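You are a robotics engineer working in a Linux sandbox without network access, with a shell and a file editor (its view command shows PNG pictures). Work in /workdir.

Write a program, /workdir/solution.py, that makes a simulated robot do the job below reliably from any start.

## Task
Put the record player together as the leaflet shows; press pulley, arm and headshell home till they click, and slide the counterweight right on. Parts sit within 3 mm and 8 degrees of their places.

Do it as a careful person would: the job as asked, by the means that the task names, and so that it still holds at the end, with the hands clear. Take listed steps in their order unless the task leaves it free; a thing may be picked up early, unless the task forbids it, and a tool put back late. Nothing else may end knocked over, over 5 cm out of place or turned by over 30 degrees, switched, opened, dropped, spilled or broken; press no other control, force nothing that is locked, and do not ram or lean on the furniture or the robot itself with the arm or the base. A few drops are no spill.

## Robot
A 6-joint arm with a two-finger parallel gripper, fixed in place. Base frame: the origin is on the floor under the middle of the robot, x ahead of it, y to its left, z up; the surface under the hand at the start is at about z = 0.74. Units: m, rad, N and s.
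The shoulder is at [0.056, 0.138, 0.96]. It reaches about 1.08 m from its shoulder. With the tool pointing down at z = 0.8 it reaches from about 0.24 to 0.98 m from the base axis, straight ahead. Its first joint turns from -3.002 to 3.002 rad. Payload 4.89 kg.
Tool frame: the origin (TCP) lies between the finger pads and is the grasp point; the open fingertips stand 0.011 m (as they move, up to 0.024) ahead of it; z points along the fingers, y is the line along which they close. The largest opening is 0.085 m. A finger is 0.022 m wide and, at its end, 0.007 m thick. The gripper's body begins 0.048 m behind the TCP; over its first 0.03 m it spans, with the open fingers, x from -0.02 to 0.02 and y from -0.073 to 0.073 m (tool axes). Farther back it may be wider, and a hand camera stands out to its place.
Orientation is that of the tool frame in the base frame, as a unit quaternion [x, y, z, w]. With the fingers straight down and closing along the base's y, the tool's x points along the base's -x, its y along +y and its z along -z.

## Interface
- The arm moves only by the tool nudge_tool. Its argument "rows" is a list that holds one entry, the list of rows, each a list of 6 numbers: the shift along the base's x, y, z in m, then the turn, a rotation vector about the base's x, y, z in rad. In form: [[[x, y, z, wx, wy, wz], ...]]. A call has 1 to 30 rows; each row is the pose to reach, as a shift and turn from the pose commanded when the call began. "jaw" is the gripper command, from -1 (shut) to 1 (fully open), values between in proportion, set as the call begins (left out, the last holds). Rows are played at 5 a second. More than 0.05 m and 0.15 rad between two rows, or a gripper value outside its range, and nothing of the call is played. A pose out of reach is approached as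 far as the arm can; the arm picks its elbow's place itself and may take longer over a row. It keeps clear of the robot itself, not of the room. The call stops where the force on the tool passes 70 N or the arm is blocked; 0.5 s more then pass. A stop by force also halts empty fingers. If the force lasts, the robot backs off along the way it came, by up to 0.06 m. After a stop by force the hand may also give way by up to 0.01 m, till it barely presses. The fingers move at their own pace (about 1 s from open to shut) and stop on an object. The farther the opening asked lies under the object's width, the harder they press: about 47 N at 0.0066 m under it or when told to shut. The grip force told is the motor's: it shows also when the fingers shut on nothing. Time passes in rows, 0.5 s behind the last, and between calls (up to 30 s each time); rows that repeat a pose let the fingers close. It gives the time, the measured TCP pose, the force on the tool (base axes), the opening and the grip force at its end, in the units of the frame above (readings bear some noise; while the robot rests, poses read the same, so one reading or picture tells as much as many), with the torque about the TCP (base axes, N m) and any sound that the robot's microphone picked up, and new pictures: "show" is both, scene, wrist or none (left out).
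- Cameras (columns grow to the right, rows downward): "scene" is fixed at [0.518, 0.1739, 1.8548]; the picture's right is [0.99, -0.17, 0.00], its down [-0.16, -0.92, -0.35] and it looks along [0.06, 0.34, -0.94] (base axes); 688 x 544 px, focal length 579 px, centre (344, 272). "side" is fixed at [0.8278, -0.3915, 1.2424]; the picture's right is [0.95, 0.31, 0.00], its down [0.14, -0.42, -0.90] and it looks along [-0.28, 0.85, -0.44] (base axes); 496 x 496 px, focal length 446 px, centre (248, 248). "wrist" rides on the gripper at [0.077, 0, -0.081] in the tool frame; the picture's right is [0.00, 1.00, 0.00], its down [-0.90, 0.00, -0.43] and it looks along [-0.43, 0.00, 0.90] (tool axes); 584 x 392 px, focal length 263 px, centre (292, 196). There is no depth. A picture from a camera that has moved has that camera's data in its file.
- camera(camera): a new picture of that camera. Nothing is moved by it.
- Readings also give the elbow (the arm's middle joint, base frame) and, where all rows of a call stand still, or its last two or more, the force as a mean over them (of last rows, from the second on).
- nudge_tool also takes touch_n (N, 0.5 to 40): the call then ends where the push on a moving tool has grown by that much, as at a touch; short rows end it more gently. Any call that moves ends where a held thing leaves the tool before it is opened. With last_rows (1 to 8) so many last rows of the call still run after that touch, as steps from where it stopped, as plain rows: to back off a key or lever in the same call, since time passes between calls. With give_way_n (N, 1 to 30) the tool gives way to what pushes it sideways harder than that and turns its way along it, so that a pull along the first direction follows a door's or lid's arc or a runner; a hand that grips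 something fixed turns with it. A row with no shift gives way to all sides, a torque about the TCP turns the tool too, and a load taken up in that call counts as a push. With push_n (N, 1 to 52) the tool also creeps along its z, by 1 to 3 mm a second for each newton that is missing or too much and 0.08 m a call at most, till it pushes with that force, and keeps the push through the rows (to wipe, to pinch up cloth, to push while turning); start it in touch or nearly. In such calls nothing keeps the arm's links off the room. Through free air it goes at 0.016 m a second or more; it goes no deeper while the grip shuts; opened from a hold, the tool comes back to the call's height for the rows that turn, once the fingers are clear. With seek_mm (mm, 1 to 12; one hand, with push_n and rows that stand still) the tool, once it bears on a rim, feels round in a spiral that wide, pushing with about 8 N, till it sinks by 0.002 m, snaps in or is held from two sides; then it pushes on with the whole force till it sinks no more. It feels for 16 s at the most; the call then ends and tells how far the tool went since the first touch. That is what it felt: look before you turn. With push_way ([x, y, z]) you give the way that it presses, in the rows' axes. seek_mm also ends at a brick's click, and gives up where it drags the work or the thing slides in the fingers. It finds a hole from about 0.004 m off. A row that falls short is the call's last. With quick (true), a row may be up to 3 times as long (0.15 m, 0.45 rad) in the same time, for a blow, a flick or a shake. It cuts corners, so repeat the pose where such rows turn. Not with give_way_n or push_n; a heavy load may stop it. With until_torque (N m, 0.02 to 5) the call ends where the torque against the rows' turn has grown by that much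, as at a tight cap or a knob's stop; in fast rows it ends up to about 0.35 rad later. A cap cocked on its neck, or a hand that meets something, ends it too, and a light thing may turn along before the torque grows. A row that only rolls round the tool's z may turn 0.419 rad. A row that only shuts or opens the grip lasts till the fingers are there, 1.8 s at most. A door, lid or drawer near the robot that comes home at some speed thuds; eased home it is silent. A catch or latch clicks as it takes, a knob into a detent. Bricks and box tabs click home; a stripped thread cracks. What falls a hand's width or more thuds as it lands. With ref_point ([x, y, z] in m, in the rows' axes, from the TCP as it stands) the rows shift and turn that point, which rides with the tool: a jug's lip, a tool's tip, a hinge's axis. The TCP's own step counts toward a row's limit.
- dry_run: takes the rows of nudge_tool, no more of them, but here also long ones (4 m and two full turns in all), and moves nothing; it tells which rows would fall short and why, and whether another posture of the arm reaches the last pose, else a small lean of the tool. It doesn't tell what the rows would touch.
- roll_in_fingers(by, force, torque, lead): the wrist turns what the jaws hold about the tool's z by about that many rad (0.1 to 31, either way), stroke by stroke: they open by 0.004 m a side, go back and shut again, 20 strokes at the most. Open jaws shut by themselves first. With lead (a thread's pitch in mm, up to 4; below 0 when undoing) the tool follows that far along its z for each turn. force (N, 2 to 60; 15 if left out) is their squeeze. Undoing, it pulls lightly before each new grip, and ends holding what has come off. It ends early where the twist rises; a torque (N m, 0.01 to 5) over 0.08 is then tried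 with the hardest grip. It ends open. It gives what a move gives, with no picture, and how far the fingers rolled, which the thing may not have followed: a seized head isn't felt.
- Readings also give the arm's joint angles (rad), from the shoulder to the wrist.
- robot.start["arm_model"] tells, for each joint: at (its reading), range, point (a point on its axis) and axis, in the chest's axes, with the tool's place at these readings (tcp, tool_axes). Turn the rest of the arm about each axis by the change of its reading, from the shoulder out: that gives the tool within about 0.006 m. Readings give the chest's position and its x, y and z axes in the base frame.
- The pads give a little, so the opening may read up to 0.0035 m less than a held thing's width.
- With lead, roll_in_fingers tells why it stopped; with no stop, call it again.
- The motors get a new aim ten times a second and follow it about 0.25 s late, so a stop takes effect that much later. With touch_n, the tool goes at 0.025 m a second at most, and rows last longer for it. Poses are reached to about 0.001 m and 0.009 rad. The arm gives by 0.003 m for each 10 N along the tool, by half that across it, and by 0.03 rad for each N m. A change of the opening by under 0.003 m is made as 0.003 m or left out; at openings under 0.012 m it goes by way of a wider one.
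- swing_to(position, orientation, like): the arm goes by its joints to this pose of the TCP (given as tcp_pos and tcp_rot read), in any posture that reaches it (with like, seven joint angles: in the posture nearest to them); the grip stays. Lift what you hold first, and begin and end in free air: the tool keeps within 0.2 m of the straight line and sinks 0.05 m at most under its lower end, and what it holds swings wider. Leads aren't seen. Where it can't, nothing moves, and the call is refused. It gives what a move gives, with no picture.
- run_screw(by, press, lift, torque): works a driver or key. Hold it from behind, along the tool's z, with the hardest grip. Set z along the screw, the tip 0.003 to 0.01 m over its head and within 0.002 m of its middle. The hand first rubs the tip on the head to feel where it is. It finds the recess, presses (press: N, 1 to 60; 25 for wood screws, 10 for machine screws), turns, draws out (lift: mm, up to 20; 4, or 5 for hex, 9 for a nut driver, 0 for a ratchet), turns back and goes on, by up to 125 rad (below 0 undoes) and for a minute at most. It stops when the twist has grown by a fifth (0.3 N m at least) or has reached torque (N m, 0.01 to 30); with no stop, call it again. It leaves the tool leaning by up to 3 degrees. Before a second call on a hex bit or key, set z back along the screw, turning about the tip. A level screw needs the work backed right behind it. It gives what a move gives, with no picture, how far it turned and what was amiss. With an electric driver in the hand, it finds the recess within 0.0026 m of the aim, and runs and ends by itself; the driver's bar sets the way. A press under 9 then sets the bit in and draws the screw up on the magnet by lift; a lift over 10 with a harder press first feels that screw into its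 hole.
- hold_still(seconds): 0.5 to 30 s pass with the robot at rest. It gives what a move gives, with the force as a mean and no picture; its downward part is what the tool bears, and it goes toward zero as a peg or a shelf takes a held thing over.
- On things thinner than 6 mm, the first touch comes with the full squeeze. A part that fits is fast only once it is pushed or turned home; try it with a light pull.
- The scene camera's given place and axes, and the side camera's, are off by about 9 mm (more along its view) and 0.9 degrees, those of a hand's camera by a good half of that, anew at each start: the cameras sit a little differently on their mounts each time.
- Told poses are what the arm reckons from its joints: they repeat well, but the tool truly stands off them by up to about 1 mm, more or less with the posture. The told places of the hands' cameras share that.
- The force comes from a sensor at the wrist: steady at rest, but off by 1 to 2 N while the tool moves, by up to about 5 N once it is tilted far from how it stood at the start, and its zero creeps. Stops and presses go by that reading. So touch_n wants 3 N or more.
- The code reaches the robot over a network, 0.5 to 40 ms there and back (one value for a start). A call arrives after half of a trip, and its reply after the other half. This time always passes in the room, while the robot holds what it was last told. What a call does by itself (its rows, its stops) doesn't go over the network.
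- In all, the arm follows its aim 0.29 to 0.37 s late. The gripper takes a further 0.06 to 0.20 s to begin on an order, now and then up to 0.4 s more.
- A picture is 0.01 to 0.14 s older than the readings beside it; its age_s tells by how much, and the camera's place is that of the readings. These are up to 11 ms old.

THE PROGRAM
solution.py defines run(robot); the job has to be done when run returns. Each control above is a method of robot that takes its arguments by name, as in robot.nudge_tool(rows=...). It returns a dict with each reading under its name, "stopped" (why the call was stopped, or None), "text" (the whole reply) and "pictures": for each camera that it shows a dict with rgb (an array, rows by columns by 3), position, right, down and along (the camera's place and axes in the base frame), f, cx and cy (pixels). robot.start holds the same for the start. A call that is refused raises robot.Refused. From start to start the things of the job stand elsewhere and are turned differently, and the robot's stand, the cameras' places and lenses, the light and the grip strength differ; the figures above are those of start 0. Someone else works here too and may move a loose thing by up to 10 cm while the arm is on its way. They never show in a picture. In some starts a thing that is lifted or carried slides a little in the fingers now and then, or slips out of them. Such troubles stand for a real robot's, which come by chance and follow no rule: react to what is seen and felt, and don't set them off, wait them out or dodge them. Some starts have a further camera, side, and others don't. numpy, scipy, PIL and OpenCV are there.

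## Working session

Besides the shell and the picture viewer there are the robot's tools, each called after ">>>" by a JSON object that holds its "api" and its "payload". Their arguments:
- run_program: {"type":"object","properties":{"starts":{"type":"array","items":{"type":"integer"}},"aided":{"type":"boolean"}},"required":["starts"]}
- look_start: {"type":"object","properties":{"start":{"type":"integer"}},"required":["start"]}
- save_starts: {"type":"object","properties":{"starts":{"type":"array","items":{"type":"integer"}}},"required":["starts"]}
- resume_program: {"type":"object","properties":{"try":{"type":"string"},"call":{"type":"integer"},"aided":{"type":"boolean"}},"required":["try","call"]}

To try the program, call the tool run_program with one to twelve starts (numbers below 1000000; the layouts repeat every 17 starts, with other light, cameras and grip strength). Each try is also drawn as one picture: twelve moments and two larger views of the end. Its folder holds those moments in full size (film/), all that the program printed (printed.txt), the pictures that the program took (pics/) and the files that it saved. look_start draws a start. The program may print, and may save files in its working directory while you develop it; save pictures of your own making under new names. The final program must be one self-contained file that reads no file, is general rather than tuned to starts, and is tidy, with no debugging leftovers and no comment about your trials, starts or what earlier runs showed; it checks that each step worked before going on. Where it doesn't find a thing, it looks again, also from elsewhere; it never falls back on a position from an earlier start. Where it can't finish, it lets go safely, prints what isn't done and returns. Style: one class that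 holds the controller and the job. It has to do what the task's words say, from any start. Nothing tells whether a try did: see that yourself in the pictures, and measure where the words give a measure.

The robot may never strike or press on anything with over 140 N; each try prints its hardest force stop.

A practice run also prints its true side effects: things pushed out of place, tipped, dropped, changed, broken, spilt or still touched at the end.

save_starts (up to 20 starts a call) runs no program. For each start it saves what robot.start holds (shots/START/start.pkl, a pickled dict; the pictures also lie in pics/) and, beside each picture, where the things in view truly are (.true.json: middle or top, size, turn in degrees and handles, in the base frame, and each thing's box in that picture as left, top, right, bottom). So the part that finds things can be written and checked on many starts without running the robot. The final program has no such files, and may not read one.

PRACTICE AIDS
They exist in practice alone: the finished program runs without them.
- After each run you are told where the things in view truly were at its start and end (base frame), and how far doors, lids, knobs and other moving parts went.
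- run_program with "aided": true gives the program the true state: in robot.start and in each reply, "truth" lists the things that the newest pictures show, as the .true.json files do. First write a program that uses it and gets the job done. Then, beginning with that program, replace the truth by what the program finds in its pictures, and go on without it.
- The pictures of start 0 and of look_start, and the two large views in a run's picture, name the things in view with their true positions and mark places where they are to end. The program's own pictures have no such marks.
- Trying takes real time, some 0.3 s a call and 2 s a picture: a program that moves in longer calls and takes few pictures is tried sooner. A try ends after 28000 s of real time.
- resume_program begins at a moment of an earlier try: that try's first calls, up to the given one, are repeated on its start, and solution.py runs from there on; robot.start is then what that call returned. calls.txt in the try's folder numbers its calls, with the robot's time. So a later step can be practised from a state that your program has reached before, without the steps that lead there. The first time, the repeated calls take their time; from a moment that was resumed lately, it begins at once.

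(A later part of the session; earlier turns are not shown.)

```bash
cd /workdir; cat src/00_head.py src/10_init.py
```

```text
"""Puts the record player together with one arm, guided by the wrist camera and by touch.

Every part is described by a few cylinders and boxes. These models are matched to the
pictures to find the parts, to see how they sit in the fingers and to check each step, and
they are the obstacles when grips and moves are chosen. Poses are 4 x 4 matrices in metres;
the tables of dimensions are in millimetres.
"""
import itertools
import re
from types import SimpleNamespace

import cv2
import numpy as np
from numpy.linalg import inv, norm
from scipy.spatial.transform import Rotation

MM = 0.001
DEG = np.pi / 180
X, Y, Z = np.eye(3)


class Setback(Exception):
    """Something did not go as planned; the step is begun anew."""


class Impasse(Setback):
    """A setback that another try is unlikely to mend."""


# ---------------------------------------------------------------------- geometry and other helpers

def unit(v):
    return np.asarray(v, float) / norm(v, axis=-1, keepdims=True)


def shift(x, y=None, z=None):
    """A pure shift, from a vector or from three numbers."""
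    pose = np.eye(4)
    pose[:3, 3] = x if y is None else (x, y, z)
    return pose


def turn(rotvec):
    """A pure turn, from a rotation vector."""
    pose = np.eye(4)
    pose[:3, :3] = cv2.Rodrigues(np.asarray(rotvec, float))[0]
    return pose


def apply(pose, points):
    """Points of the pose's own frame, in the outer one."""
    return np.asarray(points) @ pose[:3, :3].T + pose[:3, 3]


def twisted(pose, twist):
    """The pose after a shift and a turn about its own origin, both in the outer axes."""
    result = turn(twist[3:]) @ pose
    result[:3, 3] = pose[:3, 3] + twist[:3]
    return result


def twist_between(start, end):
    """The shift and the turn that take one pose to the other."""
    rotvec = Rotation.from_matrix(end[:3, :3] @ start[:3, :3].T).as_rotvec()
    return np.r_[end[:3, 3] - start[:3, 3], rotvec]


def angle_between(a, b):
    return np.arccos(np.clip(unit(a) @ unit(b), -1, 1))


def aligned(pose, own, way):
    """The pose turned about its origin, as little as can be, so that its axis own lies along way."""
    now = pose[:3, :3] @ own
    axis = np.cross(now, way)
    if norm(axis) < 1e-9:
        axis = np.cross(now, [0.6, 0.48, 0.64])
    return twisted(pose, np.r_[0, 0, 0, unit(axis) * angle_between(now, way)])


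def heading(vector):
    return np.arctan2(vector[1], vector[0])


def bearing(angle):
    """The level direction with this heading."""
    return np.stack([np.cos(angle), np.sin(angle), 0 * angle], -1)


def blurred(image, spread):
    return cv2.GaussianBlur(image, (0, 0), spread)


def sampled(image, pixels):
    return cv2.remap(image, np.float32(pixels), None, cv2.INTER_LINEAR)


def leading(scored, count=None):
    """The things of these pairs of a score and a thing, the highest scored first."""
    return [thing for _, thing in sorted(scored, key=lambda pair: -pair[0])[:count]]


# ---------------------------------------------------------------------- the things

def post(x, y, low, high, radius, colour, rims=(0, 1)):
    """A cylinder along z; rims names the ends whose rim shows as an edge."""
    return SimpleNamespace(frame=shift(x * MM, y * MM, 0), radius=radius * MM, colour=colour, rims=rims,
                           low=np.array([-radius, -radius, low]) * MM, high=np.array([radius, radius, high]) * MM)


def rod(low, high, radius, colour, rims=(0, 1)):
    """A cylinder on the y axis."""
    solid = post(0, 0, low, high, radius, colour, rims)
    solid.frame = turn(-90 * DEG * X)
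    return solid


def block(xs, ys, zs, colour, lean=0):
    """A box, which may lean back about the x axis by so many degrees."""
    low, high = np.array([xs, ys, zs]).T * MM
    return SimpleNamespace(frame=turn(-lean * DEG * X), radius=None, colour=colour, low=low, high=high)


def corners(box):
    return np.array(list(itertools.product(*zip(box.low, box.high))))


# Places on the plinth, from the middle of its footprint.
MOTOR, IDLER_POST, BEARING, PILLAR, FORK = (-89, 49), (-69.6, 29.6), (-40, 0), (108, 55), (108, -45)
# Platter and mat: radius of the hub, outer radius of the windows, half the width of a spoke.
WINDOW = (22.1 * MM, 58 * MM, 9.1 * MM)

SOLIDS = {
    "leaflet": [block((-210, 210), (0, 1), (0, 300), "print", lean=27.5)],
    "plinth": [block((-155, 155), (-115, 115), (12, 43), "walnut"),
               post(*BEARING, 45, 58.3, 12, "brass"), post(*BEARING, 58.3, 58.4, 5.2, "black", (1,)),
               post(*MOTOR, 45, 55.5, 16, "metal"), post(*MOTOR, 55.5, 66.7, 1.5, "metal", (1,)),
               post(*IDLER_POST, 45, 61, 6.5, "black"), post(*IDLER_POST, 61, 70, 3, "metal", (1,)),
               post(*PILLAR, 45, 49, 20, "black"), post(*PILLAR, 49, 84.4, 14, "metal"),
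               post(*PILLAR, 84.4, 84.5, 5.1, "metal", (1,)), post(*FORK, 45, 96, 4.4, "black", (0,)),
               block((100.5, 115.5), (-49, -41), (96, 99), "black"),
               block((100.5, 103.1), (-49, -41), (99, 105.5), "black"),
               block((112.9, 115.5), (-49, -41), (99, 105.5), "black")],
    "tray": [block((-115, 115), (-150, 150), (0, 9.5), "wood"),
             post(-75, 20, 10, 22, 11, "wood"), post(-75, 20, 22, 22.1, 5.3, "black", (1,)),
             post(75, 75, 10, 24, 12, "wood"), post(75, 75, 24, 24.1, 5.3, "black", (1,)),
             post(75, -25, 10, 34, 4, "wood", ()), block((68, 82), (-29, -21), (34, 44), "wood"),
             post(-75, -55, 10, 19, 8, "wood", (1,)), post(-75, -55, 19, 30, 3, "wood", ())],
    "stand": [block((-140, 140), (-28, 28), (0, 9.5), "wood"), block((-13, 13), (-75, 75), (0, 9.5), "wood"),
              *(post(x, 0, 10, high, radius, "wood") for x in (-108, 108) for high, radius in ((29, 17), (41, 3)))],
    "pulley": [post(0, 0, 0.6, 13.4, 7, "brass"), post(0, 0, 0, 14.1, 6.4, "brass"),
               post(0, 0, -0.1, 0, 2.9, "black", (0,))],
    "idler": [post(0, 0, 0.4, 7, 20, "black"), post(0, 0, 0, 7.4, 12.6, "metal")],
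    "hub": [post(0, 0, 0, 16, 5, "metal", ()), post(0, 0, 16, 26.3, 21, "cream"),
            post(0, 0, 26.3, 52, 3.5, "metal")],
    "platter": [post(0, 0, 0, 10, 94.7, "metal", (1,))],
    "mat": [post(0, 0, 0, 3, 91, "cork", (1,))],
    "weight": [post(0, 0, 0, 14.3, 25.8, "brass"), post(0, 0, 14.3, 24, 11, "brass", ()),
               post(0, 0, 24, 34, 18.9, "brass"), post(0, 0, -0.1, 0, 4.5, "black", (0,))],
    "arm": [post(0, 0, -17, 9.5, 13, "black"), post(0, 0, 9.5, 11.8, 8.1, "metal", (1,)),
            post(0, 0, -31, -17, 4.7, "metal", (0,)), rod(-115.2, -12, 4, "metal", ()),
            rod(-130.3, -115.2, 6.8, "black"), rod(10, 24.2, 8, "black", (1,)), rod(24.2, 56, 4.6, "metal", (1,))],
    "counterweight": [post(0, 0, -9, 9, 14.9, "black"), post(0, 0, -9.1, 9.1, 5, "black")],
    "headshell": [block((-8.7, 8.7), (-44, -6.4), (2.4, 4.8), "black"),
                  block((-8, 8), (-42, -12.3), (-7.8, 2.4), "red"),
                  block((-8, 8), (-42, -12.3), (-12.2, -7.8), "pink"),
                  block((8.7, 22), (-35.2, -30.3), (3.3, 4.6), "black"),
                  rod(-7.1, 0, 5.5, "metal"), rod(0, 9.3, 3, "brass", (1,))],
}
SPOKED = ("platter", "mat")
ROLLING = ("pulley", "counterweight")
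ROUND = ("pulley", "idler", "hub", "weight", "counterweight")
# Things of more than this size are large enough for parts to lie on.
LARGE = 0.22
# The table's height, the ranges of x and y that are searched, and the height of the stand under platter and mat.
TABLE, WORKSPACE, STAND = 0.74, ((-0.2, 1.25), (-0.9, 1.1)), 0.03
# Where the tray holds parts.
HOLDERS = {"idler": shift(-0.075, -0.055, 0.019), "counterweight": shift(0, 0.1, 0.026) @ turn(-90 * DEG * X),
           "headshell": shift(0, -0.04, 0.022), "arm": shift(0.075, 0.075, 0.041)}
# The leans about its own y, in degrees, in which a part can lie; the usual one comes first.
POSTURES = {"pulley": (0, 90, 180), "idler": (0, 20), "hub": (0, 45, 122), "weight": (0, 17, 105, 180),
            "counterweight": (90, 0), "arm": (90, -90, 0, 180), "headshell": (0, 40, -90, 180, 90)}

# Log of red over green, of green over blue, and of green, each less the table's; then their spreads.
PAINTS = {"table": (0, 0, -0.04, 0.025, 0.035, 0.2), "wood": (0.26, 0.44, -0.05, 0.045, 0.09, 0.3),
          "walnut": (0.37, 0.27, -0.77, 0.08, 0.11, 0.25), "cork": (0.38, 0.54, -0.34, 0.035, 0.06, 0.2),
          "brass": (0.34, 0.85, -0.4, 0.09, 0.19, 0.35), "cream": (0.03, 0.1, 0.34, 0.025, 0.035, 0.15),
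          "metal": (0.04, 0.06, 0, 0.04, 0.06, 0.35), "black": (0.08, 0.12, -1.25, 0.12, 0.2, 0.35),
          "red": (0.97, 0.48, -1.2, 0.25, 0.15, 0.4), "pink": (0.27, 0.06, 0.12, 0.06, 0.04, 0.22)}
PAINT = {colour: index for index, colour in enumerate([*PAINTS, "print"])}
# The likeness in close views at which no better fit is sought, and the share of it at which a fit is believed.
SURE = {"leaflet": 0.7, "plinth": 0.64, "tray": 0.7, "pulley": 0.72, "idler": 0.84, "hub": 0.82, "platter": 1.0,
        "mat": 1.0, "weight": 0.74, "arm": 0.8, "counterweight": 0.68, "headshell": 0.67}
BELIEVED = 0.75


# ---------------------------------------------------------------------- the steps

def seat(on, pose, way, entry, mouth, short=0, clicks=False):
    """Where a part belongs on another, the way in and its length, how far before the part's
    final origin the two first meet, and how far short of the end the part may be let go."""
    return SimpleNamespace(on=on, pose=pose, way=way, entry=entry * MM, mouth=mouth * MM, short=short * MM,
                           clicks=clicks)


def on_plinth(place, height):
    return shift(np.array([*place, height]) * MM)


# In the leaflet's order.
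SEATS = {"pulley": seat("plinth", on_plinth(MOTOR, 58), -Z, 9.5, 9.5, short=4.5, clicks=True),
         "idler": seat("plinth", on_plinth(IDLER_POST, 62), -Z, 9, 9),
         "hub": seat("plinth", on_plinth(BEARING, 46.5), -Z, 12.5, 12.5),
         "platter": seat("plinth", on_plinth(BEARING, 74), -Z, 27, 27),
         "mat": seat("plinth", on_plinth(BEARING, 84), -Z, 17, 17, short=3),
         "weight": seat("plinth", on_plinth(BEARING, 87), -Z, 14, 14),
         "arm": seat("plinth", on_plinth(PILLAR, 104), -Z, 13, -19, short=3, clicks=True),
         "counterweight": seat("arm", shift(0, 33.2 * MM, 0) @ turn(-90 * DEG * X), -Y, 32, 10),
         "headshell": seat("arm", shift(0, -130.3 * MM, 0), Y, 10, 0, clicks=True)}


# ---------------------------------------------------------------------- the hand and the grips

# The tool with its fingers down and the camera toward the robot; half a pad's width; the widest opening.
DOWN, PAD, OPEN = turn(180 * DEG * Y), 0.011, 0.085
# The camera's place and line of sight in the tool frame.
LENS, GAZE = np.array([0.077, 0, -0.081]), unit([-0.43, 0, 0.9])
# A grip on a rod thinner than this bears little twist.
THIN = 0.012
UPRIGHT, LENGTHWISE, ACROSS_SPOKES = np.eye(4), turn(-90 * DEG * X), turn(45 * DEG * Z)


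def handle(frame, low, high, width, spins=(0,), slants=range(0, 360, 15), cost=0):
    """A line along the frame's z on which the pads close: along the frame's y turned by one of the
    spins, with the fingers turned about that by one of the slants (both in degrees)."""
    return SimpleNamespace(frame=frame @ shift(0, 0, (low + high) / 2 * MM), length=(high - low) * MM,
                           width=width * MM, spins=spins, slants=slants, cost=cost)


def faces(low, high, radius):
    """A handle for taking a round part by its two ends."""
    return handle(shift(0, 0, (low + high) / 2 * MM) @ LENGTHWISE, -radius, radius, high - low, slants=(0,), cost=0.6)


def tube(low, high, width, cost=0):
    """A handle on a rod along y, which can be taken from any side."""
    return handle(LENGTHWISE, low, high, width, range(0, 360, 15), (90, 270), cost)


HANDLES = {
    "pulley": [handle(UPRIGHT, 0, 13.5, 14), faces(0, 14.1, 6.4)],
    "idler": [handle(UPRIGHT, 0.5, 7, 40), faces(0, 7.4, 12.6)],
    "hub": [handle(UPRIGHT, 16, 26, 42), handle(UPRIGHT, 27, 52, 7, cost=1), handle(UPRIGHT, 0, 15, 10, cost=1)],
    "platter": [handle(ACROSS_SPOKES, 0, 10, 47.8, slants=range(0, 360, 5))],
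    "mat": [handle(ACROSS_SPOKES, 0, 3, 47.8, slants=range(0, 360, 5)),
            handle(shift(0.04 * X), 0, 3, 18.2, slants=range(0, 360, 5), cost=0.8)],
    "weight": [handle(UPRIGHT, 24, 33.5, 37.8), handle(UPRIGHT, 0, 14, 51.6), faces(0, 34, 18)],
    "arm": [handle(UPRIGHT, -17, 9.5, 26, (90, 270)), tube(26, 56, 9.2), tube(-50, -15, 8), tube(-85, -50, 8, cost=1)],
    "counterweight": [handle(UPRIGHT, -9, 9, 30), faces(-9, 9, 14)],
    "headshell": [handle(LENGTHWISE @ shift(0, -2 * MM, 0), -29, -7, 17.4, (90, 270)),
                  handle(LENGTHWISE @ shift(0, 6 * MM, 0), -40, -14, 16, (90, 270), cost=0.6),
                  handle(LENGTHWISE @ shift(0, 3.7 * MM, 0), -42, -12, 17, (0, 180), cost=0.6),
                  tube(-6, 0, 11, cost=1)],
}
# The ways in which a part is put down to be taken anew: which of its own directions then points up.
STOPOVERS = {"pulley": (Z, -X), "hub": (Z - X,), "weight": (Z, -X - 0.27 * Z), "arm": (0.05 * Y - X, 0.05 * Y + X),
             "counterweight": (-X, Z), "headshell": (Z, Y + 0.1 * Z)}
    """The controller and the job."""

    def __init__(self, robot):
        self.robot = robot
        self.shoulder = np.add(robot.start["chest position"], robot.start["arm_model"]["point"][0])
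        self.models = {name: self.build_model(name) for name in SOLIDS}
        self.hands, self.grip_lists, self.chance = {}, {}, np.random.default_rng(0)
        # The camera: its correction on the hand and the table's tint in its pictures.
        self.mount, self.calibrated, self.grey = np.eye(4), False, np.zeros(3)
        # The table: its height, how far its top reaches and where it is bare.
        self.table, self.table_top, self.bare = TABLE, None, None
        # The things on it, those that need another look, and whether the platter may have been turned.
        self.poses, self.doubted, self.jostled = {}, set(), False
        # The parts that are home, that were taken to their seats, that fell and that clicked.
        self.done, self.brought, self.dropped, self.clicked = [], set(), set(), set()
        # Each part's tries left, and its presses and stopovers so far.
        self.tries, self.presses, self.put_downs = (dict.fromkeys(SEATS, count) for count in (18, 0, 0))
        # The part that is being pushed in, and the tool poses at which that or a grip failed.
        self.fitting, self.shunned = None, []
        # The hand: what it holds, how wide that is, the tool pose in that part's frame, and the last readings.
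        self.held = self.held_width = self.grip = None
        self.tool = self.width = self.force = None
        self.note(robot.start)
```

```bash
cd /workdir; cat src/40_plan.py
```

```text
    # ------------------------------------------------------------------ reach and room

    def joints(self, tools):
        """The six joint angles for tool poses, with NaN where the arm cannot or should not go."""
        axis = tools[..., :3, 2]
        x, y, z = np.moveaxis(tools[..., :3, 3] - 0.242 * axis - self.shoulder, -1, 0)
        with np.errstate(invalid="ignore"):
            pan = np.arctan2(y, x) - np.arcsin(0.134 / np.hypot(x, y))
            out, side = bearing(pan), bearing(pan + np.pi / 2)
            pitch = np.arctan2(-(axis * out).sum(-1), -axis[..., 2])
            far, high = np.sqrt(x * x + y * y - 0.134 ** 2) - 0.1 * np.cos(pitch), z + 0.1 * np.sin(pitch)
            elbow = np.arccos((far ** 2 + high ** 2 - 0.425 ** 2 - 0.392 ** 2) / (2 * 0.425 * 0.392))
            lift = np.arctan2(far, high) - np.arctan2(0.392 * np.sin(elbow), 0.425 + 0.392 * np.cos(elbow))
            roll = np.arctan2((tools[..., :3, 0] * side).sum(-1), (tools[..., :3, 1] * side).sum(-1))
            angles = np.stack([pan, lift, elbow, pitch, np.arccos((axis * side).sum(-1)), roll], -1)
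            inner = np.interp(np.arctan2(y, x) / DEG, (-60, -40, 40, 60, 100), (0.37, 0.29, 0.29, 0.39, 0.45))
            fine = (elbow > 0.22) & (far > 0.19) & (np.hypot(x, y) > inner) & (abs(roll) < 2.98) & (abs(pan) < 2.5)
        return np.where(fine[..., None], angles, np.nan)

    @staticmethod
    def tool_turn(angles):
        """How the tool is turned at these joint angles."""
        pan, _, _, pitch, yaw, roll = angles
        return turn(pan * Z) @ turn(pitch * Y) @ turn((90 * DEG - yaw) * X) @ DOWN @ turn(roll * Z)

    def within_reach(self, tool):
        """The tool pose, rolled or moved toward or away from the robot as little as is needed to reach it."""
        out = unit((tool[:3, 3] - self.shoulder) * [1, 1, 0])
        moves = np.array([shift(out * step * sign) for step in np.arange(0, 0.3, 0.005) for sign in (-1, 1)])
        rolled = np.array([tool @ turn(roll * Z) for roll in (0, 0.1, -0.1, 0.2, -0.2)])
        tools = (moves[:, None] @ rolled).reshape(-1, 4, 4)
        return tools[np.isfinite(self.joints(tools)[:, 0]).argmax()]

    @staticmethod
    def fingertip(width):
        """How far the fingertips stand ahead of the tool's origin at this opening."""
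        return np.sqrt(0.0575 ** 2 - (width / 2 - 0.0057) ** 2) - 0.033

    def hand(self, width):
        """Boxes, in the tool frame, round the fingers at this opening, the gripper's body and the camera."""
        half, tip = width / 2 / MM, self.fingertip(width) / MM
        finger = [((-11, 11), (half, half + 7.5), (tip - 37, tip)),
                  ((-11, 11), (half, half + 15), (tip - 45, tip - 21)),
                  ((-14, 14), (half, half + 25), (tip - 52, tip - 36)),
                  ((-14, 14), (half, half + 33), (tip - 64, tip - 43)),
                  ((-21, 21), (0, max(half + 33, 63)), (-80, -47)),
                  ((-21, 21), (0, 73), (-105, -60))]
        boxes = finger + [(xs, (-ys[1], -ys[0]), zs) for xs, ys, zs in finger]
        boxes += [((-50, 42), (-42, 42), (-150, -76)), ((42, 112), (-28, 28), (-130, -66))]
        return [block(*box, "black") for box in boxes]

    def hand_points(self, width):
        """Points on the hand at this opening; they lie the closer together the nearer they are to the fingertips."""
        key = round(width, 4)
        if key not in self.hands:
            boxes = self.hand(width)
            edges = np.vstack([self.box_edges(box)[:, :3] for box in boxes if box.high[2] > 0.008])
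            steps = np.interp([box.high[2] for box in boxes], (-0.06, -0.047, -0.03, 0), (16, 10, 6.5, 5)) * MM
            self.hands[key] = np.vstack([edges[edges[:, 2] > 0], *map(self.surface, boxes, steps)])
        return self.hands[key]

    def distance(self, name, pose, points):
        """Each point's distance from the part; it is negative inside."""
        result = np.full(points.shape[:-1], np.inf)
        for solid in SOLIDS[name]:
            local = apply(inv(pose @ solid.frame), points)
            beyond = np.maximum(solid.low - local, local - solid.high)
            if solid.radius:
                beyond = np.stack([np.hypot(local[..., 0], local[..., 1]) - solid.radius, beyond[..., 2]], -1)
            apart = norm(np.maximum(beyond, 0), axis=-1) + np.minimum(beyond.max(-1), 0)
            result = np.minimum(result, np.maximum(apart, self.window_depth(local)) if name in SPOKED else apart)
        return result

    def room(self, points, skip=(), limit=0.03):
        """Each point's distance from the table and from all known things, counted up to the limit."""
        result = np.minimum(points[..., 2] - self.table, limit)
        low, high = points.reshape(-1, 3).min(0, initial=9), points.reshape(-1, 3).max(0, initial=-9)
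        for name, pose in self.poses.items():
            model = self.models[name]
            middle = apply(pose, model.middle)
            if name not in skip and norm(middle - np.minimum(np.maximum(middle, low), high)) < model.size / 2 + limit:
                local = apply(inv(pose), points)
                near = ((local > model.skin.min(0) - limit) & (local < model.skin.max(0) + limit)).all(-1)
                result[near] = np.minimum(result[near], self.distance(name, pose, points[near]))
        return result

    def sunk(self, name):
        """How far, by the errors of measuring, the part seems to lie within what it rests on."""
        return np.clip(-self.room(self.skin(name, self.poses[name]), (name,)).min(), 0, 4 * MM)

    def clearance(self, tools, points, skip=(), limit=0.03):
        """For each tool pose, the least room round points of the tool frame and round the wrist."""
        world = np.einsum("nij,pj->npi", tools[:, :3, :3], points) + tools[:, None, :3, 3]
        pan, _, _, pitch = np.nan_to_num(self.joints(tools)).T[:4]
        wrist = tools[:, :3, 3] - 0.242 * tools[:, :3, 2]
        knuckle = wrist - 0.1 * np.c_[np.cos(pan) * np.cos(pitch), np.sin(pan) * np.cos(pitch), -np.sin(pitch)]
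        forearm = knuckle - 0.13 * bearing(pan + np.pi / 2)
        links = np.stack([wrist + 0.06 * tools[:, :3, 2], wrist, knuckle, forearm], 1)
        return np.minimum(self.room(world, skip, limit).min(1), self.room(links, skip, limit + 0.07).min(1) - 0.07)

    # ------------------------------------------------------------------ grips

    def grips(self, name):
        """All ways to hold the part: the tool pose in its frame, the width held, the depth of the bite and a cost."""
        if name not in self.grip_lists:
            grips, asides, pasts = [], np.arange(-12, 13, 3) * MM, np.arange(-4, 17, 1.5) * MM
            for line in HANDLES[name]:
                along = np.linspace(-line.length / 2, line.length / 2, 25)
                tip = self.fingertip(line.width)
                for slant, aside, past in itertools.product(line.slants, asides, pasts):
                    tool = turn(slant * DEG * Y) @ DOWN @ shift(aside, 0, past - tip)
                    local = apply(inv(tool), along[:, None] * Z)
                    hold = np.clip(np.minimum(PAD - abs(local[:, 0]), tip - local[:, 2]) / (3 * MM), 0, 1)
                    share = hold.mean() * line.length / min(line.length, 0.014)
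                    if share > 0.15:
                        bite = (tip - local[hold > 0, 2]).max()
                        cost = line.cost + 1.2 * max(0, 1 - share) + 1.5 * max(0, 1 - bite / 0.006) ** 2
                        cost += 20 * abs(aside) + 8 * abs(past - 0.006)
                        for spin in line.spins:
                            frame = line.frame @ turn(spin * DEG * Z)
                            lever = norm(frame[:3, 3] - self.models[name].middle * (name != "arm"))
                            pivot_hidden = name == "arm" and line.width < THIN and inv(frame @ tool)[0, 3] < 0
                            grips.append((frame @ tool, line.width, bite, cost + 6 * lever + 1.5 * pivot_hidden))
            self.grip_lists[name] = [np.array(column) for column in zip(*grips)]
        return self.grip_lists[name]

    def alikes(self, name, pose):
        """The poses that differ from this one only by the part's symmetry."""
        if name in ROUND:
            level = np.cross(Z, pose[:3, 2])
            if norm(level) > 0.02:
                pose = aligned(pose, Y, level) if pose[:3, 1] @ level > 0 else aligned(pose, Y, -level)
        count = 24 if name in ROUND else 4 if name in SPOKED else 1
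        return np.array([pose @ turn(2 * np.pi * index / count * Z) for index in range(count)])

    def effort(self, tools, widths):
        """A cost for the arm's posture; it is infinite out of reach, at a steep slant or in the table."""
        angles = self.joints(tools)
        slant = np.arccos(np.clip(-tools[..., 2, 2], -1, 1))
        lowest = tools[..., 2, 3] + tools[..., 2, 2] * self.fingertip(widths) - PAD * abs(tools[..., 2, 0])
        cost = 0.9 * slant + 0.5 * slant ** 2 + 0.08 * abs(angles[..., 5]) + 2 * np.maximum(0, 0.45 - angles[..., 2])
        cost += np.maximum(0, abs(angles[..., 5]) - 2.6)
        for failed in self.shunned:
            apart = (tools - failed)[..., :3, :] / [0.4, 0.4, 0.4, 0.015]
            cost += 1.2 * np.exp(-np.square(apart).sum((-1, -2)))
        fine = (abs(angles[..., 5]) < 2.92) & (slant < 62 * DEG) & (lowest > self.table + 0.8 * MM)
        return np.where(fine, cost, np.inf)

    def stances(self, name, pose, among=True, run_up=None):
        """The poses alike to this one and the effort of each grip on each, there and at the start of the run-up.

        The effort is infinite where the fingertips have no room.
        """
        grips, widths = self.grips(name)[:2]
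        poses = self.alikes(name, pose)
        efforts = np.full((len(grips), len(poses)), np.inf)
        for width in np.unique(widths):
            chosen, tips = (widths == width) & among, self.hand_points(width + 4 * MM)
            tools = poses @ grips[chosen, None]
            effort = self.effort(tools, width)
            if run_up is not None:
                effort = np.maximum(effort, self.effort(shift(run_up) @ tools, width))
            room = self.clearance(tools[effort < np.inf], tips[tips[:, 2] > 0][::5], (name,), 0.002)
            effort[effort < np.inf] += np.where(room > 0.8 * MM, 0, np.inf)
            efforts[chosen] = effort
        return SimpleNamespace(poses=poses, efforts=efforts, least=efforts.min(1))

    def stance(self, name, stances, index):
        """The best stance for the grip of this index, judged by the whole hand: its cost, pose and opening."""
        grip, width = (column[index] for column in self.grips(name)[:2])
        order = np.argsort(stances.efforts[index])[:np.isfinite(stances.efforts[index]).sum()]
        poses, efforts = stances.poses[order], stances.efforts[index, order]
        shut = self.clearance(poses @ grip, self.hand_points(width), (name,), 0.008)
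        best = np.inf, None, None
        closes = self.distance(name, np.eye(4), apply(grip, self.hand_points(width + 4 * MM))).min() > 0.3 * MM
        for gap in (0.008, 0.005, 0.003, 0.002) if closes else ():
            points, viable = self.hand_points(width + 2 * gap), shut > 0.8 * MM
            if viable.any() and self.distance(name, np.eye(4), apply(grip, points)).min() > 1.2 * MM:
                free = np.minimum(shut[viable], self.clearance(poses[viable] @ grip, points, (name,), 0.008))
                costs = efforts[viable] + 0.6 * np.exp(-free / 0.002) + 0.0012 / gap - 0.15
                costs[free <= 0.8 * MM] = np.inf
                if costs.min() < best[0]:
                    best = costs.min(), poses[viable][costs.argmin()], width + 2 * gap
            if best[0] < efforts[0] + 0.1:
                break
        stances.least[index] = best[0]
        return best

    def carry_plan(self, name, start, goal, patience=200):
        """The best grip with which the part can be both taken and left in these stances, if there is one."""
        grips, widths, bites, costs = self.grips(name)
        bounds = costs + start.least + goal.least
        best = SimpleNamespace(cost=np.inf)
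        for index in np.argsort(bounds)[:patience]:
            if bounds[index] >= best.cost - 0.03:
                break
            first, take, opening = self.stance(name, start, index)
            if costs[index] + first + goal.least[index] < best.cost:
                second, leave, release = self.stance(name, goal, index)
                if costs[index] + first + second < best.cost:
                    best = SimpleNamespace(cost=costs[index] + first + second, grip=grips[index], width=widths[index],
                                           bite=bites[index], take=take, opening=opening, leave=leave, release=release)
        return best if np.isfinite(best.cost) else None

    def free_spots(self, name):
        """Bare places on the table, handy to the arm, at which the part can be put down."""
        spots = []
        for radius, azimuth in itertools.product(np.arange(0.4, 0.8, 0.03), np.arange(-70, 110, 4) * DEG):
            spot = np.array([*self.shoulder[:2], self.table]) + radius * bearing(azimuth)
            column, row = ((spot[:2] - np.array(WORKSPACE)[:, 0]) / 0.01).round().astype(int)
            if 0 <= row < self.bare.shape[0] and 0 <= column < self.bare.shape[1]:
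                others = [norm(self.skin(other, pose)[:, :2] - spot[:2], axis=1).min()
                          for other, pose in self.poses.items() if other != name]
                spots.append((min(self.bare[row, column], 0.14, *others) - 0.2 * abs(radius - 0.58), spot))
        chosen = []
        for spot in leading(spots):
            if len(chosen) < 3 and all(norm(spot - other) > 0.1 for other in chosen):
                chosen.append(spot)
        return chosen

    def is_like(self, name, pose, other):
        """Whether the two poses of the part are much the same."""
        scale = np.repeat([0.04, 0.4], 3)
        return min(norm(twist_between(pose, alike) / scale) for alike in self.alikes(name, other)) < 1

    def stopovers(self, name):
        """Groups of poses in which the part can be left to be taken anew, the more useful ones first."""
        if name == "arm":
            in_pillar = shift(SEATS[name].short * Z) @ self.seat_pose(name)
            yield [in_pillar @ turn(yaw * DEG * Z) for yaw in range(30, 301, 30)], True
        leans, now = [aligned(np.eye(4), up, Z) for up in STOPOVERS.get(name, (Z,))], self.poses[name]
        centred, ups = shift(-self.models[name].middle), self.alikes(name, now)[:, 2, :3]
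        if min(angle_between(lean[2, :3], up) for lean in leans for up in ups) > 15 * DEG:
            leans.append(shift(-now[:3, 3]) @ now)
        for spot, lean in itertools.product(self.free_spots(name), leans):
            yaws = (0,) if name in ROUND and lean[2, 2] == 1 else np.arange(8) * 45 * DEG
            poses = [shift(spot) @ turn((heading(spot - self.shoulder) + yaw) * Z) @ lean @ centred for yaw in yaws]
            poses = [self.rested(name, pose) for pose in poses if not self.is_like(name, pose, now)]
            yield [pose for pose in poses if self.room(self.skin(name, pose) + 0.02 * Z, (name,)).min() > 0.019], False

    def releases(self, name, pose):
        """Poses from which the part settles into this one when let go, with a cost; later ones need less turning."""
        up = max((alike[2, :3] for alike in self.alikes(name, self.poses[name])), key=lambda up: up @ pose[2, :3])
        yield pose, 0
        yield shift(4 * MM * Z) @ pose, 0.2
        if 50 * DEG < angle_between(up, pose[2, :3]) < 130 * DEG:
            centre, axis = shift(self.models[name].middle), unit(np.cross(pose[:3, :3] @ up, Z))
            skin = self.skin(name, pose)
            foot = skin[skin[:, 2] < skin[:, 2].min() + 2.5 * MM] - skin.mean(0)
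            lean = min(30 * DEG, 0.7 * np.arctan2((foot @ np.cross(axis, Z)).max(), -foot[:, 2].min()))
            leaning = twisted(pose @ centre, np.r_[0, 0, 0, lean * axis]) @ inv(centre)
            for drop in (4 * MM, 12 * MM):
                yield shift(drop * Z) @ self.rested(name, leaning), 0.8 + 40 * drop + 0.5 * self.put_downs[name]

    def next_move(self, name, rise=0):
        """How to carry the part to its seat or to a stopover, and whether to its seat.

        The grip is planned as if the part lay higher by rise.
        """
        start = self.stances(name, shift(rise * Z) @ self.poses[name])
        spec, way = SEATS[name], self.way_in(name)
        goal = self.stances(name, shift(-spec.short * way) @ self.seat_pose(name), run_up=-(spec.entry + 0.012) * way)
        direct = not self.jostled and self.carry_plan(name, start, goal)
        best = (direct.cost - 0.5 * self.put_downs[name], direct, True) if direct else (np.inf, None, False)
        for tried, (poses, in_seat) in enumerate(self.stopovers(name)):
            if best[0] < 3.4 + 0.25 * tried or start.least.min() == np.inf:
                break
            for pose in poses:
                for release, cost in [(pose, 0)] if in_seat else self.releases(name, pose):
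                    there = self.carry_plan(name, start, self.stances(name, release, start.least < np.inf), 60)
                    if there:
                        onward = self.carry_plan(name, self.stances(name, pose, goal.least < np.inf), goal, 30)
                        easier, harder = sorted([cost + there.cost, onward.cost if onward else 9 + 0.3 * tried])
                        best = min(best, (0.3 + harder + 0.2 * easier, there, in_seat), key=lambda move: move[0])
                        if there.bite > 4 * MM:
                            break
        if best[1]:
            best[1].take = shift(-rise * Z) @ best[1].take
        return best[1:]

    def seat_pose(self, name):
        """The pose in which the part is to end."""
        return self.poses[SEATS[name].on] @ SEATS[name].pose

    def way_in(self, name):
        """The direction in which the part goes into its seat."""
        return self.poses[SEATS[name].on][:3, :3] @ SEATS[name].way
```

```bash
cd /workdir; cat src/50_move.py
```

```text
    # ------------------------------------------------------------------ moving

    def note(self, reply):
        """Keeps the readings of a reply, and whether the part being pushed in has clicked."""
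        self.tool = shift(reply["tcp_pos"]) @ turn(Rotation.from_quat(reply["tcp_rot"]).as_rotvec())
        self.width, self.force = reply["grip_width"], np.array(reply["force"])
        if self.fitting and re.search("heard:.*(snap|click)", reply["text"]):
            self.clicked.add(self.fitting)
        return reply

    def nudge(self, rows, **options):
        """One call of the arm; it also notices when the held part is gone."""
        try:
            reply = self.note(self.robot.nudge_tool(rows=[np.asarray(rows, float).tolist()], **options))
            if self.held and reply["stopped"] and "touch_n" not in options:
                self.note(self.robot.hold_still(seconds=1.0))
        except self.robot.Refused as refusal:
            raise Setback(f"a move was refused: {refusal}") from refusal
        if self.held and self.width < self.held_width - 4 * MM:
            name, self.held = self.held, None
            self.poses[name] = self.rested(name, self.tool @ inv(self.grip))
            self.dropped.add(name)
            raise Setback(f"the {name} slipped out of the fingers")
        return reply

    def follow(self, tools, step=0.04, **options):
        """Takes the tool along straight lines through the poses; returns why it stopped early, if it did."""
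        rows, last = [], self.tool
        for tool in tools:
            twist = twist_between(last, tool)
            count = int(max(norm(twist[:3]) / step, norm(twist[3:]) / 0.12)) + 1
            rows += [twisted(last, twist * (index + 1) / count) for index in range(count)]
            last = tool
        for first in range(0, len(rows), 22):
            batch = rows[first:first + 22]
            reply = self.nudge([twist_between(self.tool, row) for row in batch], **options)
            if reply["stopped"]:
                return reply["stopped"]
            if not options and norm(self.tool[:3, 3] - batch[-1][:3, 3]) > 0.008:
                return "it fell short"
        return None

    def move(self, *tools):
        """A move through free air, ending at rest; it is gentler with something in the hand."""
        why = self.follow([*tools, tools[-1]], 0.013 if self.held in ROLLING else 0.025 if self.held else 0.04)
        if why:
            raise Setback(f"a move was stopped: {why}")

    def carried_points(self):
        """Points on the hand and on what it holds, in the tool frame."""
        points = self.hand_points(round(self.width / 0.005) * 0.005)
        return np.vstack([points, self.skin(self.held, inv(self.grip))]) if self.held else points

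    def travel(self, goal):
        """Up, round the robot clear of everything, and down to the goal; a held part is kept low."""
        ends = np.array([self.within_reach(self.tool), goal])
        angles, offsets = self.joints(ends), ends[:, :3, 3] - self.shoulder
        if not np.isfinite(angles[1, 0]):
            raise Setback("the place is out of reach")
        angles[0] = np.where(np.isfinite(angles[0]), angles[0], angles[1])
        radii, azimuths = np.hypot(*offsets.T[:2]), heading(offsets.T)
        swing = abs(angles[1] - angles[0])[[0, 3, 4, 5]].max()
        count = int(max(norm(offsets[1] - offsets[0]) / 0.035, swing / 0.1)) + 2
        level = []
        for share in np.linspace(0, 1, count):
            mix = np.array([1 - share, share])
            place = self.shoulder * [1, 1, 0] + mix @ radii * bearing(mix @ azimuths)
            level.append(shift(place) @ self.tool_turn(mix @ angles))
        heights = np.full(count, ends[:, 2, 3].min() if self.held else ends[:, 2, 3].max())
        while True:
            path = np.array([self.within_reach(shift(height * Z) @ tool) for height, tool in zip(heights, level)])
            tight = (self.clearance(path, self.carried_points(), (self.held,)) < 0.014) & (heights < 1.2)
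            if not tight.any():
                break
            heights += 0.01 * (np.convolve(tight, np.ones(3))[1:-1] > 0)
            heights = np.minimum(np.maximum.accumulate(heights), np.maximum.accumulate(heights[::-1])[::-1])
        self.move(path[0], *path, path[-1], goal)

    def set_jaws(self, width, rows=1):
        self.nudge(np.zeros((rows, 6)), jaw=float(np.clip(2 * width / OPEN - 1, -1, 1)))

    def creep(self, tool, force, step=2 * MM):
        """Moves slowly toward the pose until the tool bears on something; returns how far short it is."""
        way = unit(tool[:3, 3] - self.tool[:3, 3])
        self.follow([tool], step, touch_n=force)
        return (tool[:3, 3] - self.tool[:3, 3]) @ way

    def push(self, way, force, rows=8, **options):
        """Pushes this way with a steady force."""
        self.nudge(np.zeros((rows, 6)), push_n=force, push_way=way.tolist(), **options)

    def ease_off(self, way):
        """Takes the strain out of the arm after a push."""
        for _ in range(3):
            if -self.force @ way < 4:
                break
            self.nudge([np.r_[way * (self.force @ way) * 0.28 * MM, 0, 0, 0]] * 2)

    # ------------------------------------------------------------------ looking

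    def picture(self):
        """A view from the wrist camera."""
        shot = self.robot.camera(camera="wrist")["pictures"]["wrist"]
        axes = Rotation.from_matrix(np.column_stack([shot["right"], shot["down"], shot["along"]]))
        view = SimpleNamespace(told=shift(shot["position"]) @ turn(axes.as_rotvec()), slack=np.zeros(3), tool=self.tool,
                               focal=shot["f"], centre=np.array([shot["cx"], shot["cy"]]) - 0.5,
                               image=cv2.GaussianBlur(np.float32(shot["rgb"]), (0, 0), 0.6))
        view.free = self.uncovered(view, self.hand(self.width)[:-2], 5 if self.calibrated else 31)
        return view

    def uncovered(self, view, boxes, margin):
        """The pixels that lie clear of the picture's border and of these boxes of the hand."""
        covered = np.ones(view.image.shape[:2], np.uint8)
        covered[2:-2, 2:-2] = 0
        for box in boxes:
            pixels = self.project(view, apply(view.tool, corners(box))).clip(-3000, 3000)
            cv2.fillConvexPoly(covered, cv2.convexHull(np.int32(np.rint(pixels))), 1)
        return cv2.dilate(covered, np.ones((margin, margin))) == 0

    def in_free_air(self, tool, room):
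        """The tool pose, raised until there is this much room round the hand and what it holds."""
        for _ in range(30):
            tool = self.within_reach(tool)
            if self.clearance(tool[None], self.carried_points(), (self.held,), 0.04)[0] > room:
                break
            tool = shift(0.01 * Z) @ tool
        return tool

    def viewpoint(self, target, distance, yaw=0.0, slant=0.0, aside=(0, 0)):
        """A tool pose from which the camera sees the target; the yaw counts from facing outward."""
        frame = turn((heading(target - self.shoulder) + yaw) * Z)
        tool = frame @ turn(-slant * Y) @ DOWN
        tool[:3, 3] = target + apply(frame, [*aside, 0]) - apply(tool, LENS + distance * GAZE)
        return self.in_free_air(tool, 0.03)

    def look_as_held(self, tool, target, asides):
        """Pictures of the target with the hand turned as in the pose, so that the arm's small errors cancel."""
        level = shift(target - tool[:3, 3]) @ tool
        return self.look_from([self.in_free_air(level @ shift(-0.03, aside, -0.075), 0.016) for aside in asides])

    def look_from(self, tools):
        """A view from each of these tool poses."""
        views = []
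        for tool in tools:
            self.travel(tool)
            views.append(self.picture())
        return views

    def survey(self, lap):
        """Pictures of the whole table in two arcs; each further lap looks from other places."""
        tools = []
        for radius, height, slant, step, sign in ((0.5, 1.15, 0.2, 32, -1), (0.76, 1.11, 0, 23, 1)):
            for azimuth in np.arange(-52 + 0.4 * (lap % 2) * step, 92, step)[::sign] * DEG:
                frame = shift(self.shoulder * [1, 1, 0]) @ turn(azimuth * Z)
                lower = 0.1 * min(lap, 1) * (radius < 0.6)
                tool = frame @ shift(radius + lower, 0, height - 1.5 * lower) @ turn(slant * Y) @ DOWN
                tools.append(self.within_reach(tool))
        return self.look_from(tools)

    def inspect(self, name, rough):
        """Looks closely at the part from two or three sides; returns its best fit there, the likeness and the views."""
        model = self.models[name]
        place, distance = apply(rough, model.middle), np.clip(0.14 + 0.6 * model.size, 0.165, 0.3)
        asides = distance * np.array([(0.15, 0.42), (0.15, -0.42), (-0.1, 0)])
        tools = [self.viewpoint(place, distance, aside=aside) for aside in asides]
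        tools[:2] = sorted(tools[:2], key=lambda tool: norm(twist_between(self.tool, tool)[:3]))
        views = self.look_from(tools[:2])
        pose, likeness = self.match(name, [rough], views, 0.006)
        if likeness < SURE[name]:
            views += self.look_from(tools[2:])
            pose, likeness = self.match(name, self.guesses(name, place) + [pose], views, 0.02)
            if name == "arm":
                pose, likeness = self.match(name, self.spanning(place, views) + [pose], views, 0.003)
            elif name == "mat":
                pose, likeness = self.match(name, self.cork_fits(place, views) + [pose], views, 0.003)
        if name == "arm":
            pose, likeness = self.rolled(pose, views)
        elif name == "pulley" and likeness > 0.4:
            pose, likeness = self.tell_ends_apart(pose, views)
        elif name in SEATS and 0.25 < likeness < SURE[name]:
            pose, likeness = self.wiggle(name, pose, likeness, views)
            if name not in SPOKED and likeness < SURE[name]:
                guesses = self.tumbled(name, apply(pose, model.middle), views)
                pose, likeness = self.wiggle(name, *self.match(name, guesses + [pose], views, 0.006), views)
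        return *self.settled(name, pose, likeness, views), views

    def tell_ends_apart(self, pose, views):
        """Finds at which end the pulley's bore is, if need be by looking along it; returns the fit and its likeness."""
        middle = self.models["pulley"].middle
        if abs(pose[2, 2]) < 0.5:
            place = apply(pose, middle)
            yaw = (heading(pose[:3, 2]) - heading(place - self.shoulder) + np.pi / 2) % np.pi - np.pi / 2
            for side in (yaw, yaw - np.sign(yaw) * np.pi):
                views += self.look_from([self.viewpoint(place, 0.17, np.clip(side, -2.6, 2.6), 0.3)])
                pose = self.match("pulley", [pose], views, 0.003)[0]
                if abs(self.bore_down(pose, views)) > 0.3:
                    break
        if self.bore_down(pose, views) < 0:
            pose = pose @ shift(middle) @ turn(np.pi * Y) @ shift(-middle)
        return self.match("pulley", [pose], views, 0.0015)

    def search(self, name, views, places):
        """Poses and likenesses of the part at its homes and these scored places in distant views, the best first."""
        found = []
        for pose, score in [(pose, 1.3) for pose in self.homes(name)] + places:
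            near = self.best_views(name, pose, views, 5 if name == "leaflet" else 3)
            if near:
                for reach in (0.08, 0.03, 0.012) if name == "leaflet" else (0.02,):
                    pose, likeness = self.match(name, self.guesses(name, self.middle(name, pose)), near, reach)
                if likeness > (0.2 if name == "arm" else 0.3):
                    found.append((likeness + 0.5 * score, (pose, likeness)))
                if likeness > 0.7 and score > 1:
                    break
        return leading(found)

    def spot(self, name, views, least):
        """Notes the part's likeliest pose in distant views, if its likeness is at least this; returns whether it is."""
        for pose, likeness in self.search(name, views, self.proposals(name, views))[:1]:
            if likeness > least:
                self.poses[name] = pose
        return name in self.poses

    def find(self, name):
        """Makes sure where the part is by a close look, searching ever wider if it is not where it was."""
        self.set_jaws(OPEN)
        last = self.poses.get(name)
        if last is not None:
            if self.confirm(name, last):
                return
            place = self.middle(name, last)
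            asides = 0.08 * np.array([(1, 1), (1, -1), (-1, -1), (-1, 1)])
            views = self.look_from([self.viewpoint(place, 0.3, aside=aside) for aside in asides])
            if self.comb(name, views, 4):
                return
        if not any(self.comb(name, self.survey(lap), 8) for lap in range(2)):
            raise Impasse(f"the {name} is not to be seen")

    def comb(self, name, views, most):
        """Seeks the part in distant views, on the table and on the plinth, and has a close look at what turns up."""
        places = [] if name in SPOKED or name not in SEATS else self.strays(name, views)
        for rise in (0, 0.045, 0.087) if name in self.brought or name in self.dropped else (0,):
            places += self.proposals(name, views, rise)
        tried = []
        for rough, _ in self.search(name, views, places):
            middle = self.middle(name, rough)
            if len(tried) < most and all(norm((middle - other)[:2]) > 0.015 for other in tried):
                tried.append(middle)
                if self.confirm(name, rough):
                    return True
        return False

    def confirm(self, name, rough):
        """Looks closely at this place and notes the part if it is there; returns whether it is."""
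        pose, likeness, views = self.inspect(name, rough)
        if likeness < BELIEVED * SURE[name] or self.is_another(name, pose):
            return False
        self.place_base(name, pose)
        self.review_neighbours(name, views)
        if name in self.brought and np.hypot(*self.misfit(name, pose)[:2]) < 0.015:
            self.see_base(name, [pose] * len(views), views)
        return True

    def is_another(self, name, pose):
        """Whether a fit has merely fallen on some other loose part."""
        middle = self.middle(name, pose)[None]
        return any(self.distance(other, self.poses[other], middle)[0] < 0 for other in SEATS
                   if other in self.poses and other not in (name, *SPOKED, *self.doubted, *self.brought))

    def review_neighbours(self, name, views):
        """Measures anew the loose things round the part; those that are no longer there come into doubt."""
        points = self.skin(name, self.poses[name])
        fixed = (name, "plinth", "leaflet", "stand", *self.done)
        for other, pose in self.poses.items():
            if other not in fixed and self.distance(other, pose, points).min() < 0.04:
                pose = self.refine(other, pose, views, [0.0007, 0.0007, 0.0002, 0.001, 0.001, 0.004], (3, 2, 1.5, 1.5))
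                if self.agreement(other, pose, views) > 0.25:
                    self.poses[other] = pose
                else:
                    self.doubted.add(other)

    def take_stock(self):
        """Surveys the table, sets the camera right on the plinth, and notes where everything lies."""
        for lap in range(3):
            views, self.poses = self.survey(lap), {}
            self.balance(views)
            self.map_table(views)
            if self.spot("plinth", views, 0.4) and self.spot("leaflet", views, 0.4) and self.set_camera():
                break
        else:
            raise Impasse("the plinth or the leaflet is not to be seen")
        self.spot("leaflet", views, 0.4)
        names = ("tray", "platter", "mat", "hub", "idler", "weight", "arm", "counterweight", "headshell", "pulley")
        for name in [name for name in names if not self.spot(name, views, 0.62)]:
            if not self.comb(name, views, 6):
                self.doubted.add(name)
        if all(name in self.poses for name in SPOKED):
            first, second = (self.poses[name][:3, 3] * [1, 1, 0] for name in SPOKED)
            if abs(norm(second - first) - 0.216) < 0.01:
                self.poses["stand"] = shift((first + second) / 2 + self.table * Z) @ turn(heading(second - first) * Z)

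    def set_camera(self):
        """Calibrates the camera on the plinth, seen from all round; returns whether that worked."""
        rough, self.mount = self.poses["plinth"], np.eye(4)
        views = self.look_from([self.viewpoint(rough[:3, 3] + 0.05 * Z, *view) for view in (
            (0.27, 0, -0.2), (0.25, 1.4, 0.1), (0.22, 2.6, -0.1), (0.22, 0, 0.3), (0.2, -1.4, 0), (0.25, -2.6, 0.2))])
        rough = leading(self.sighting(rough @ turn(yaw * Z), view) for yaw in (0, np.pi) for view in views[:2])[0]
        plinth = self.calibrate(rough, [self.sighting(rough, view)[1] for view in views], views)
        self.calibrated = sum(self.agreement("plinth", plinth, [view]) > 0.5 for view in views) >= 5
        if self.calibrated:
            self.poses["plinth"], self.table = plinth, plinth[2, 3]
        else:
            self.mount = np.eye(4)
        return self.calibrated

    def sighting(self, rough, view):
        """How well the plinth fits one view of a camera that is not yet set right, and where it seems to be."""
        shifts = np.mgrid[-40:41:1.6, -40:41:1.6, 0:1].reshape(3, -1).T * MM
        guesses = [shift(rise * Z) @ rough @ turn(yaw * Z)
                   for rise, yaw in itertools.product(np.arange(-20, 21, 4) * MM, np.arange(-2, 3) * 1.2 * DEG)]
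        fits = [self.refine("plinth", guess, [view], [0.01, 0.01, 0.01, 0.015, 0.015, 0.03], (5, 4, 3, 2, 1.5))
                for guess in leading((self.slid("plinth", guess, [view], shifts) for guess in guesses), 4)]
        return max(((self.agreement("plinth", pose, [view]), pose) for pose in fits), key=lambda pair: pair[0])
```

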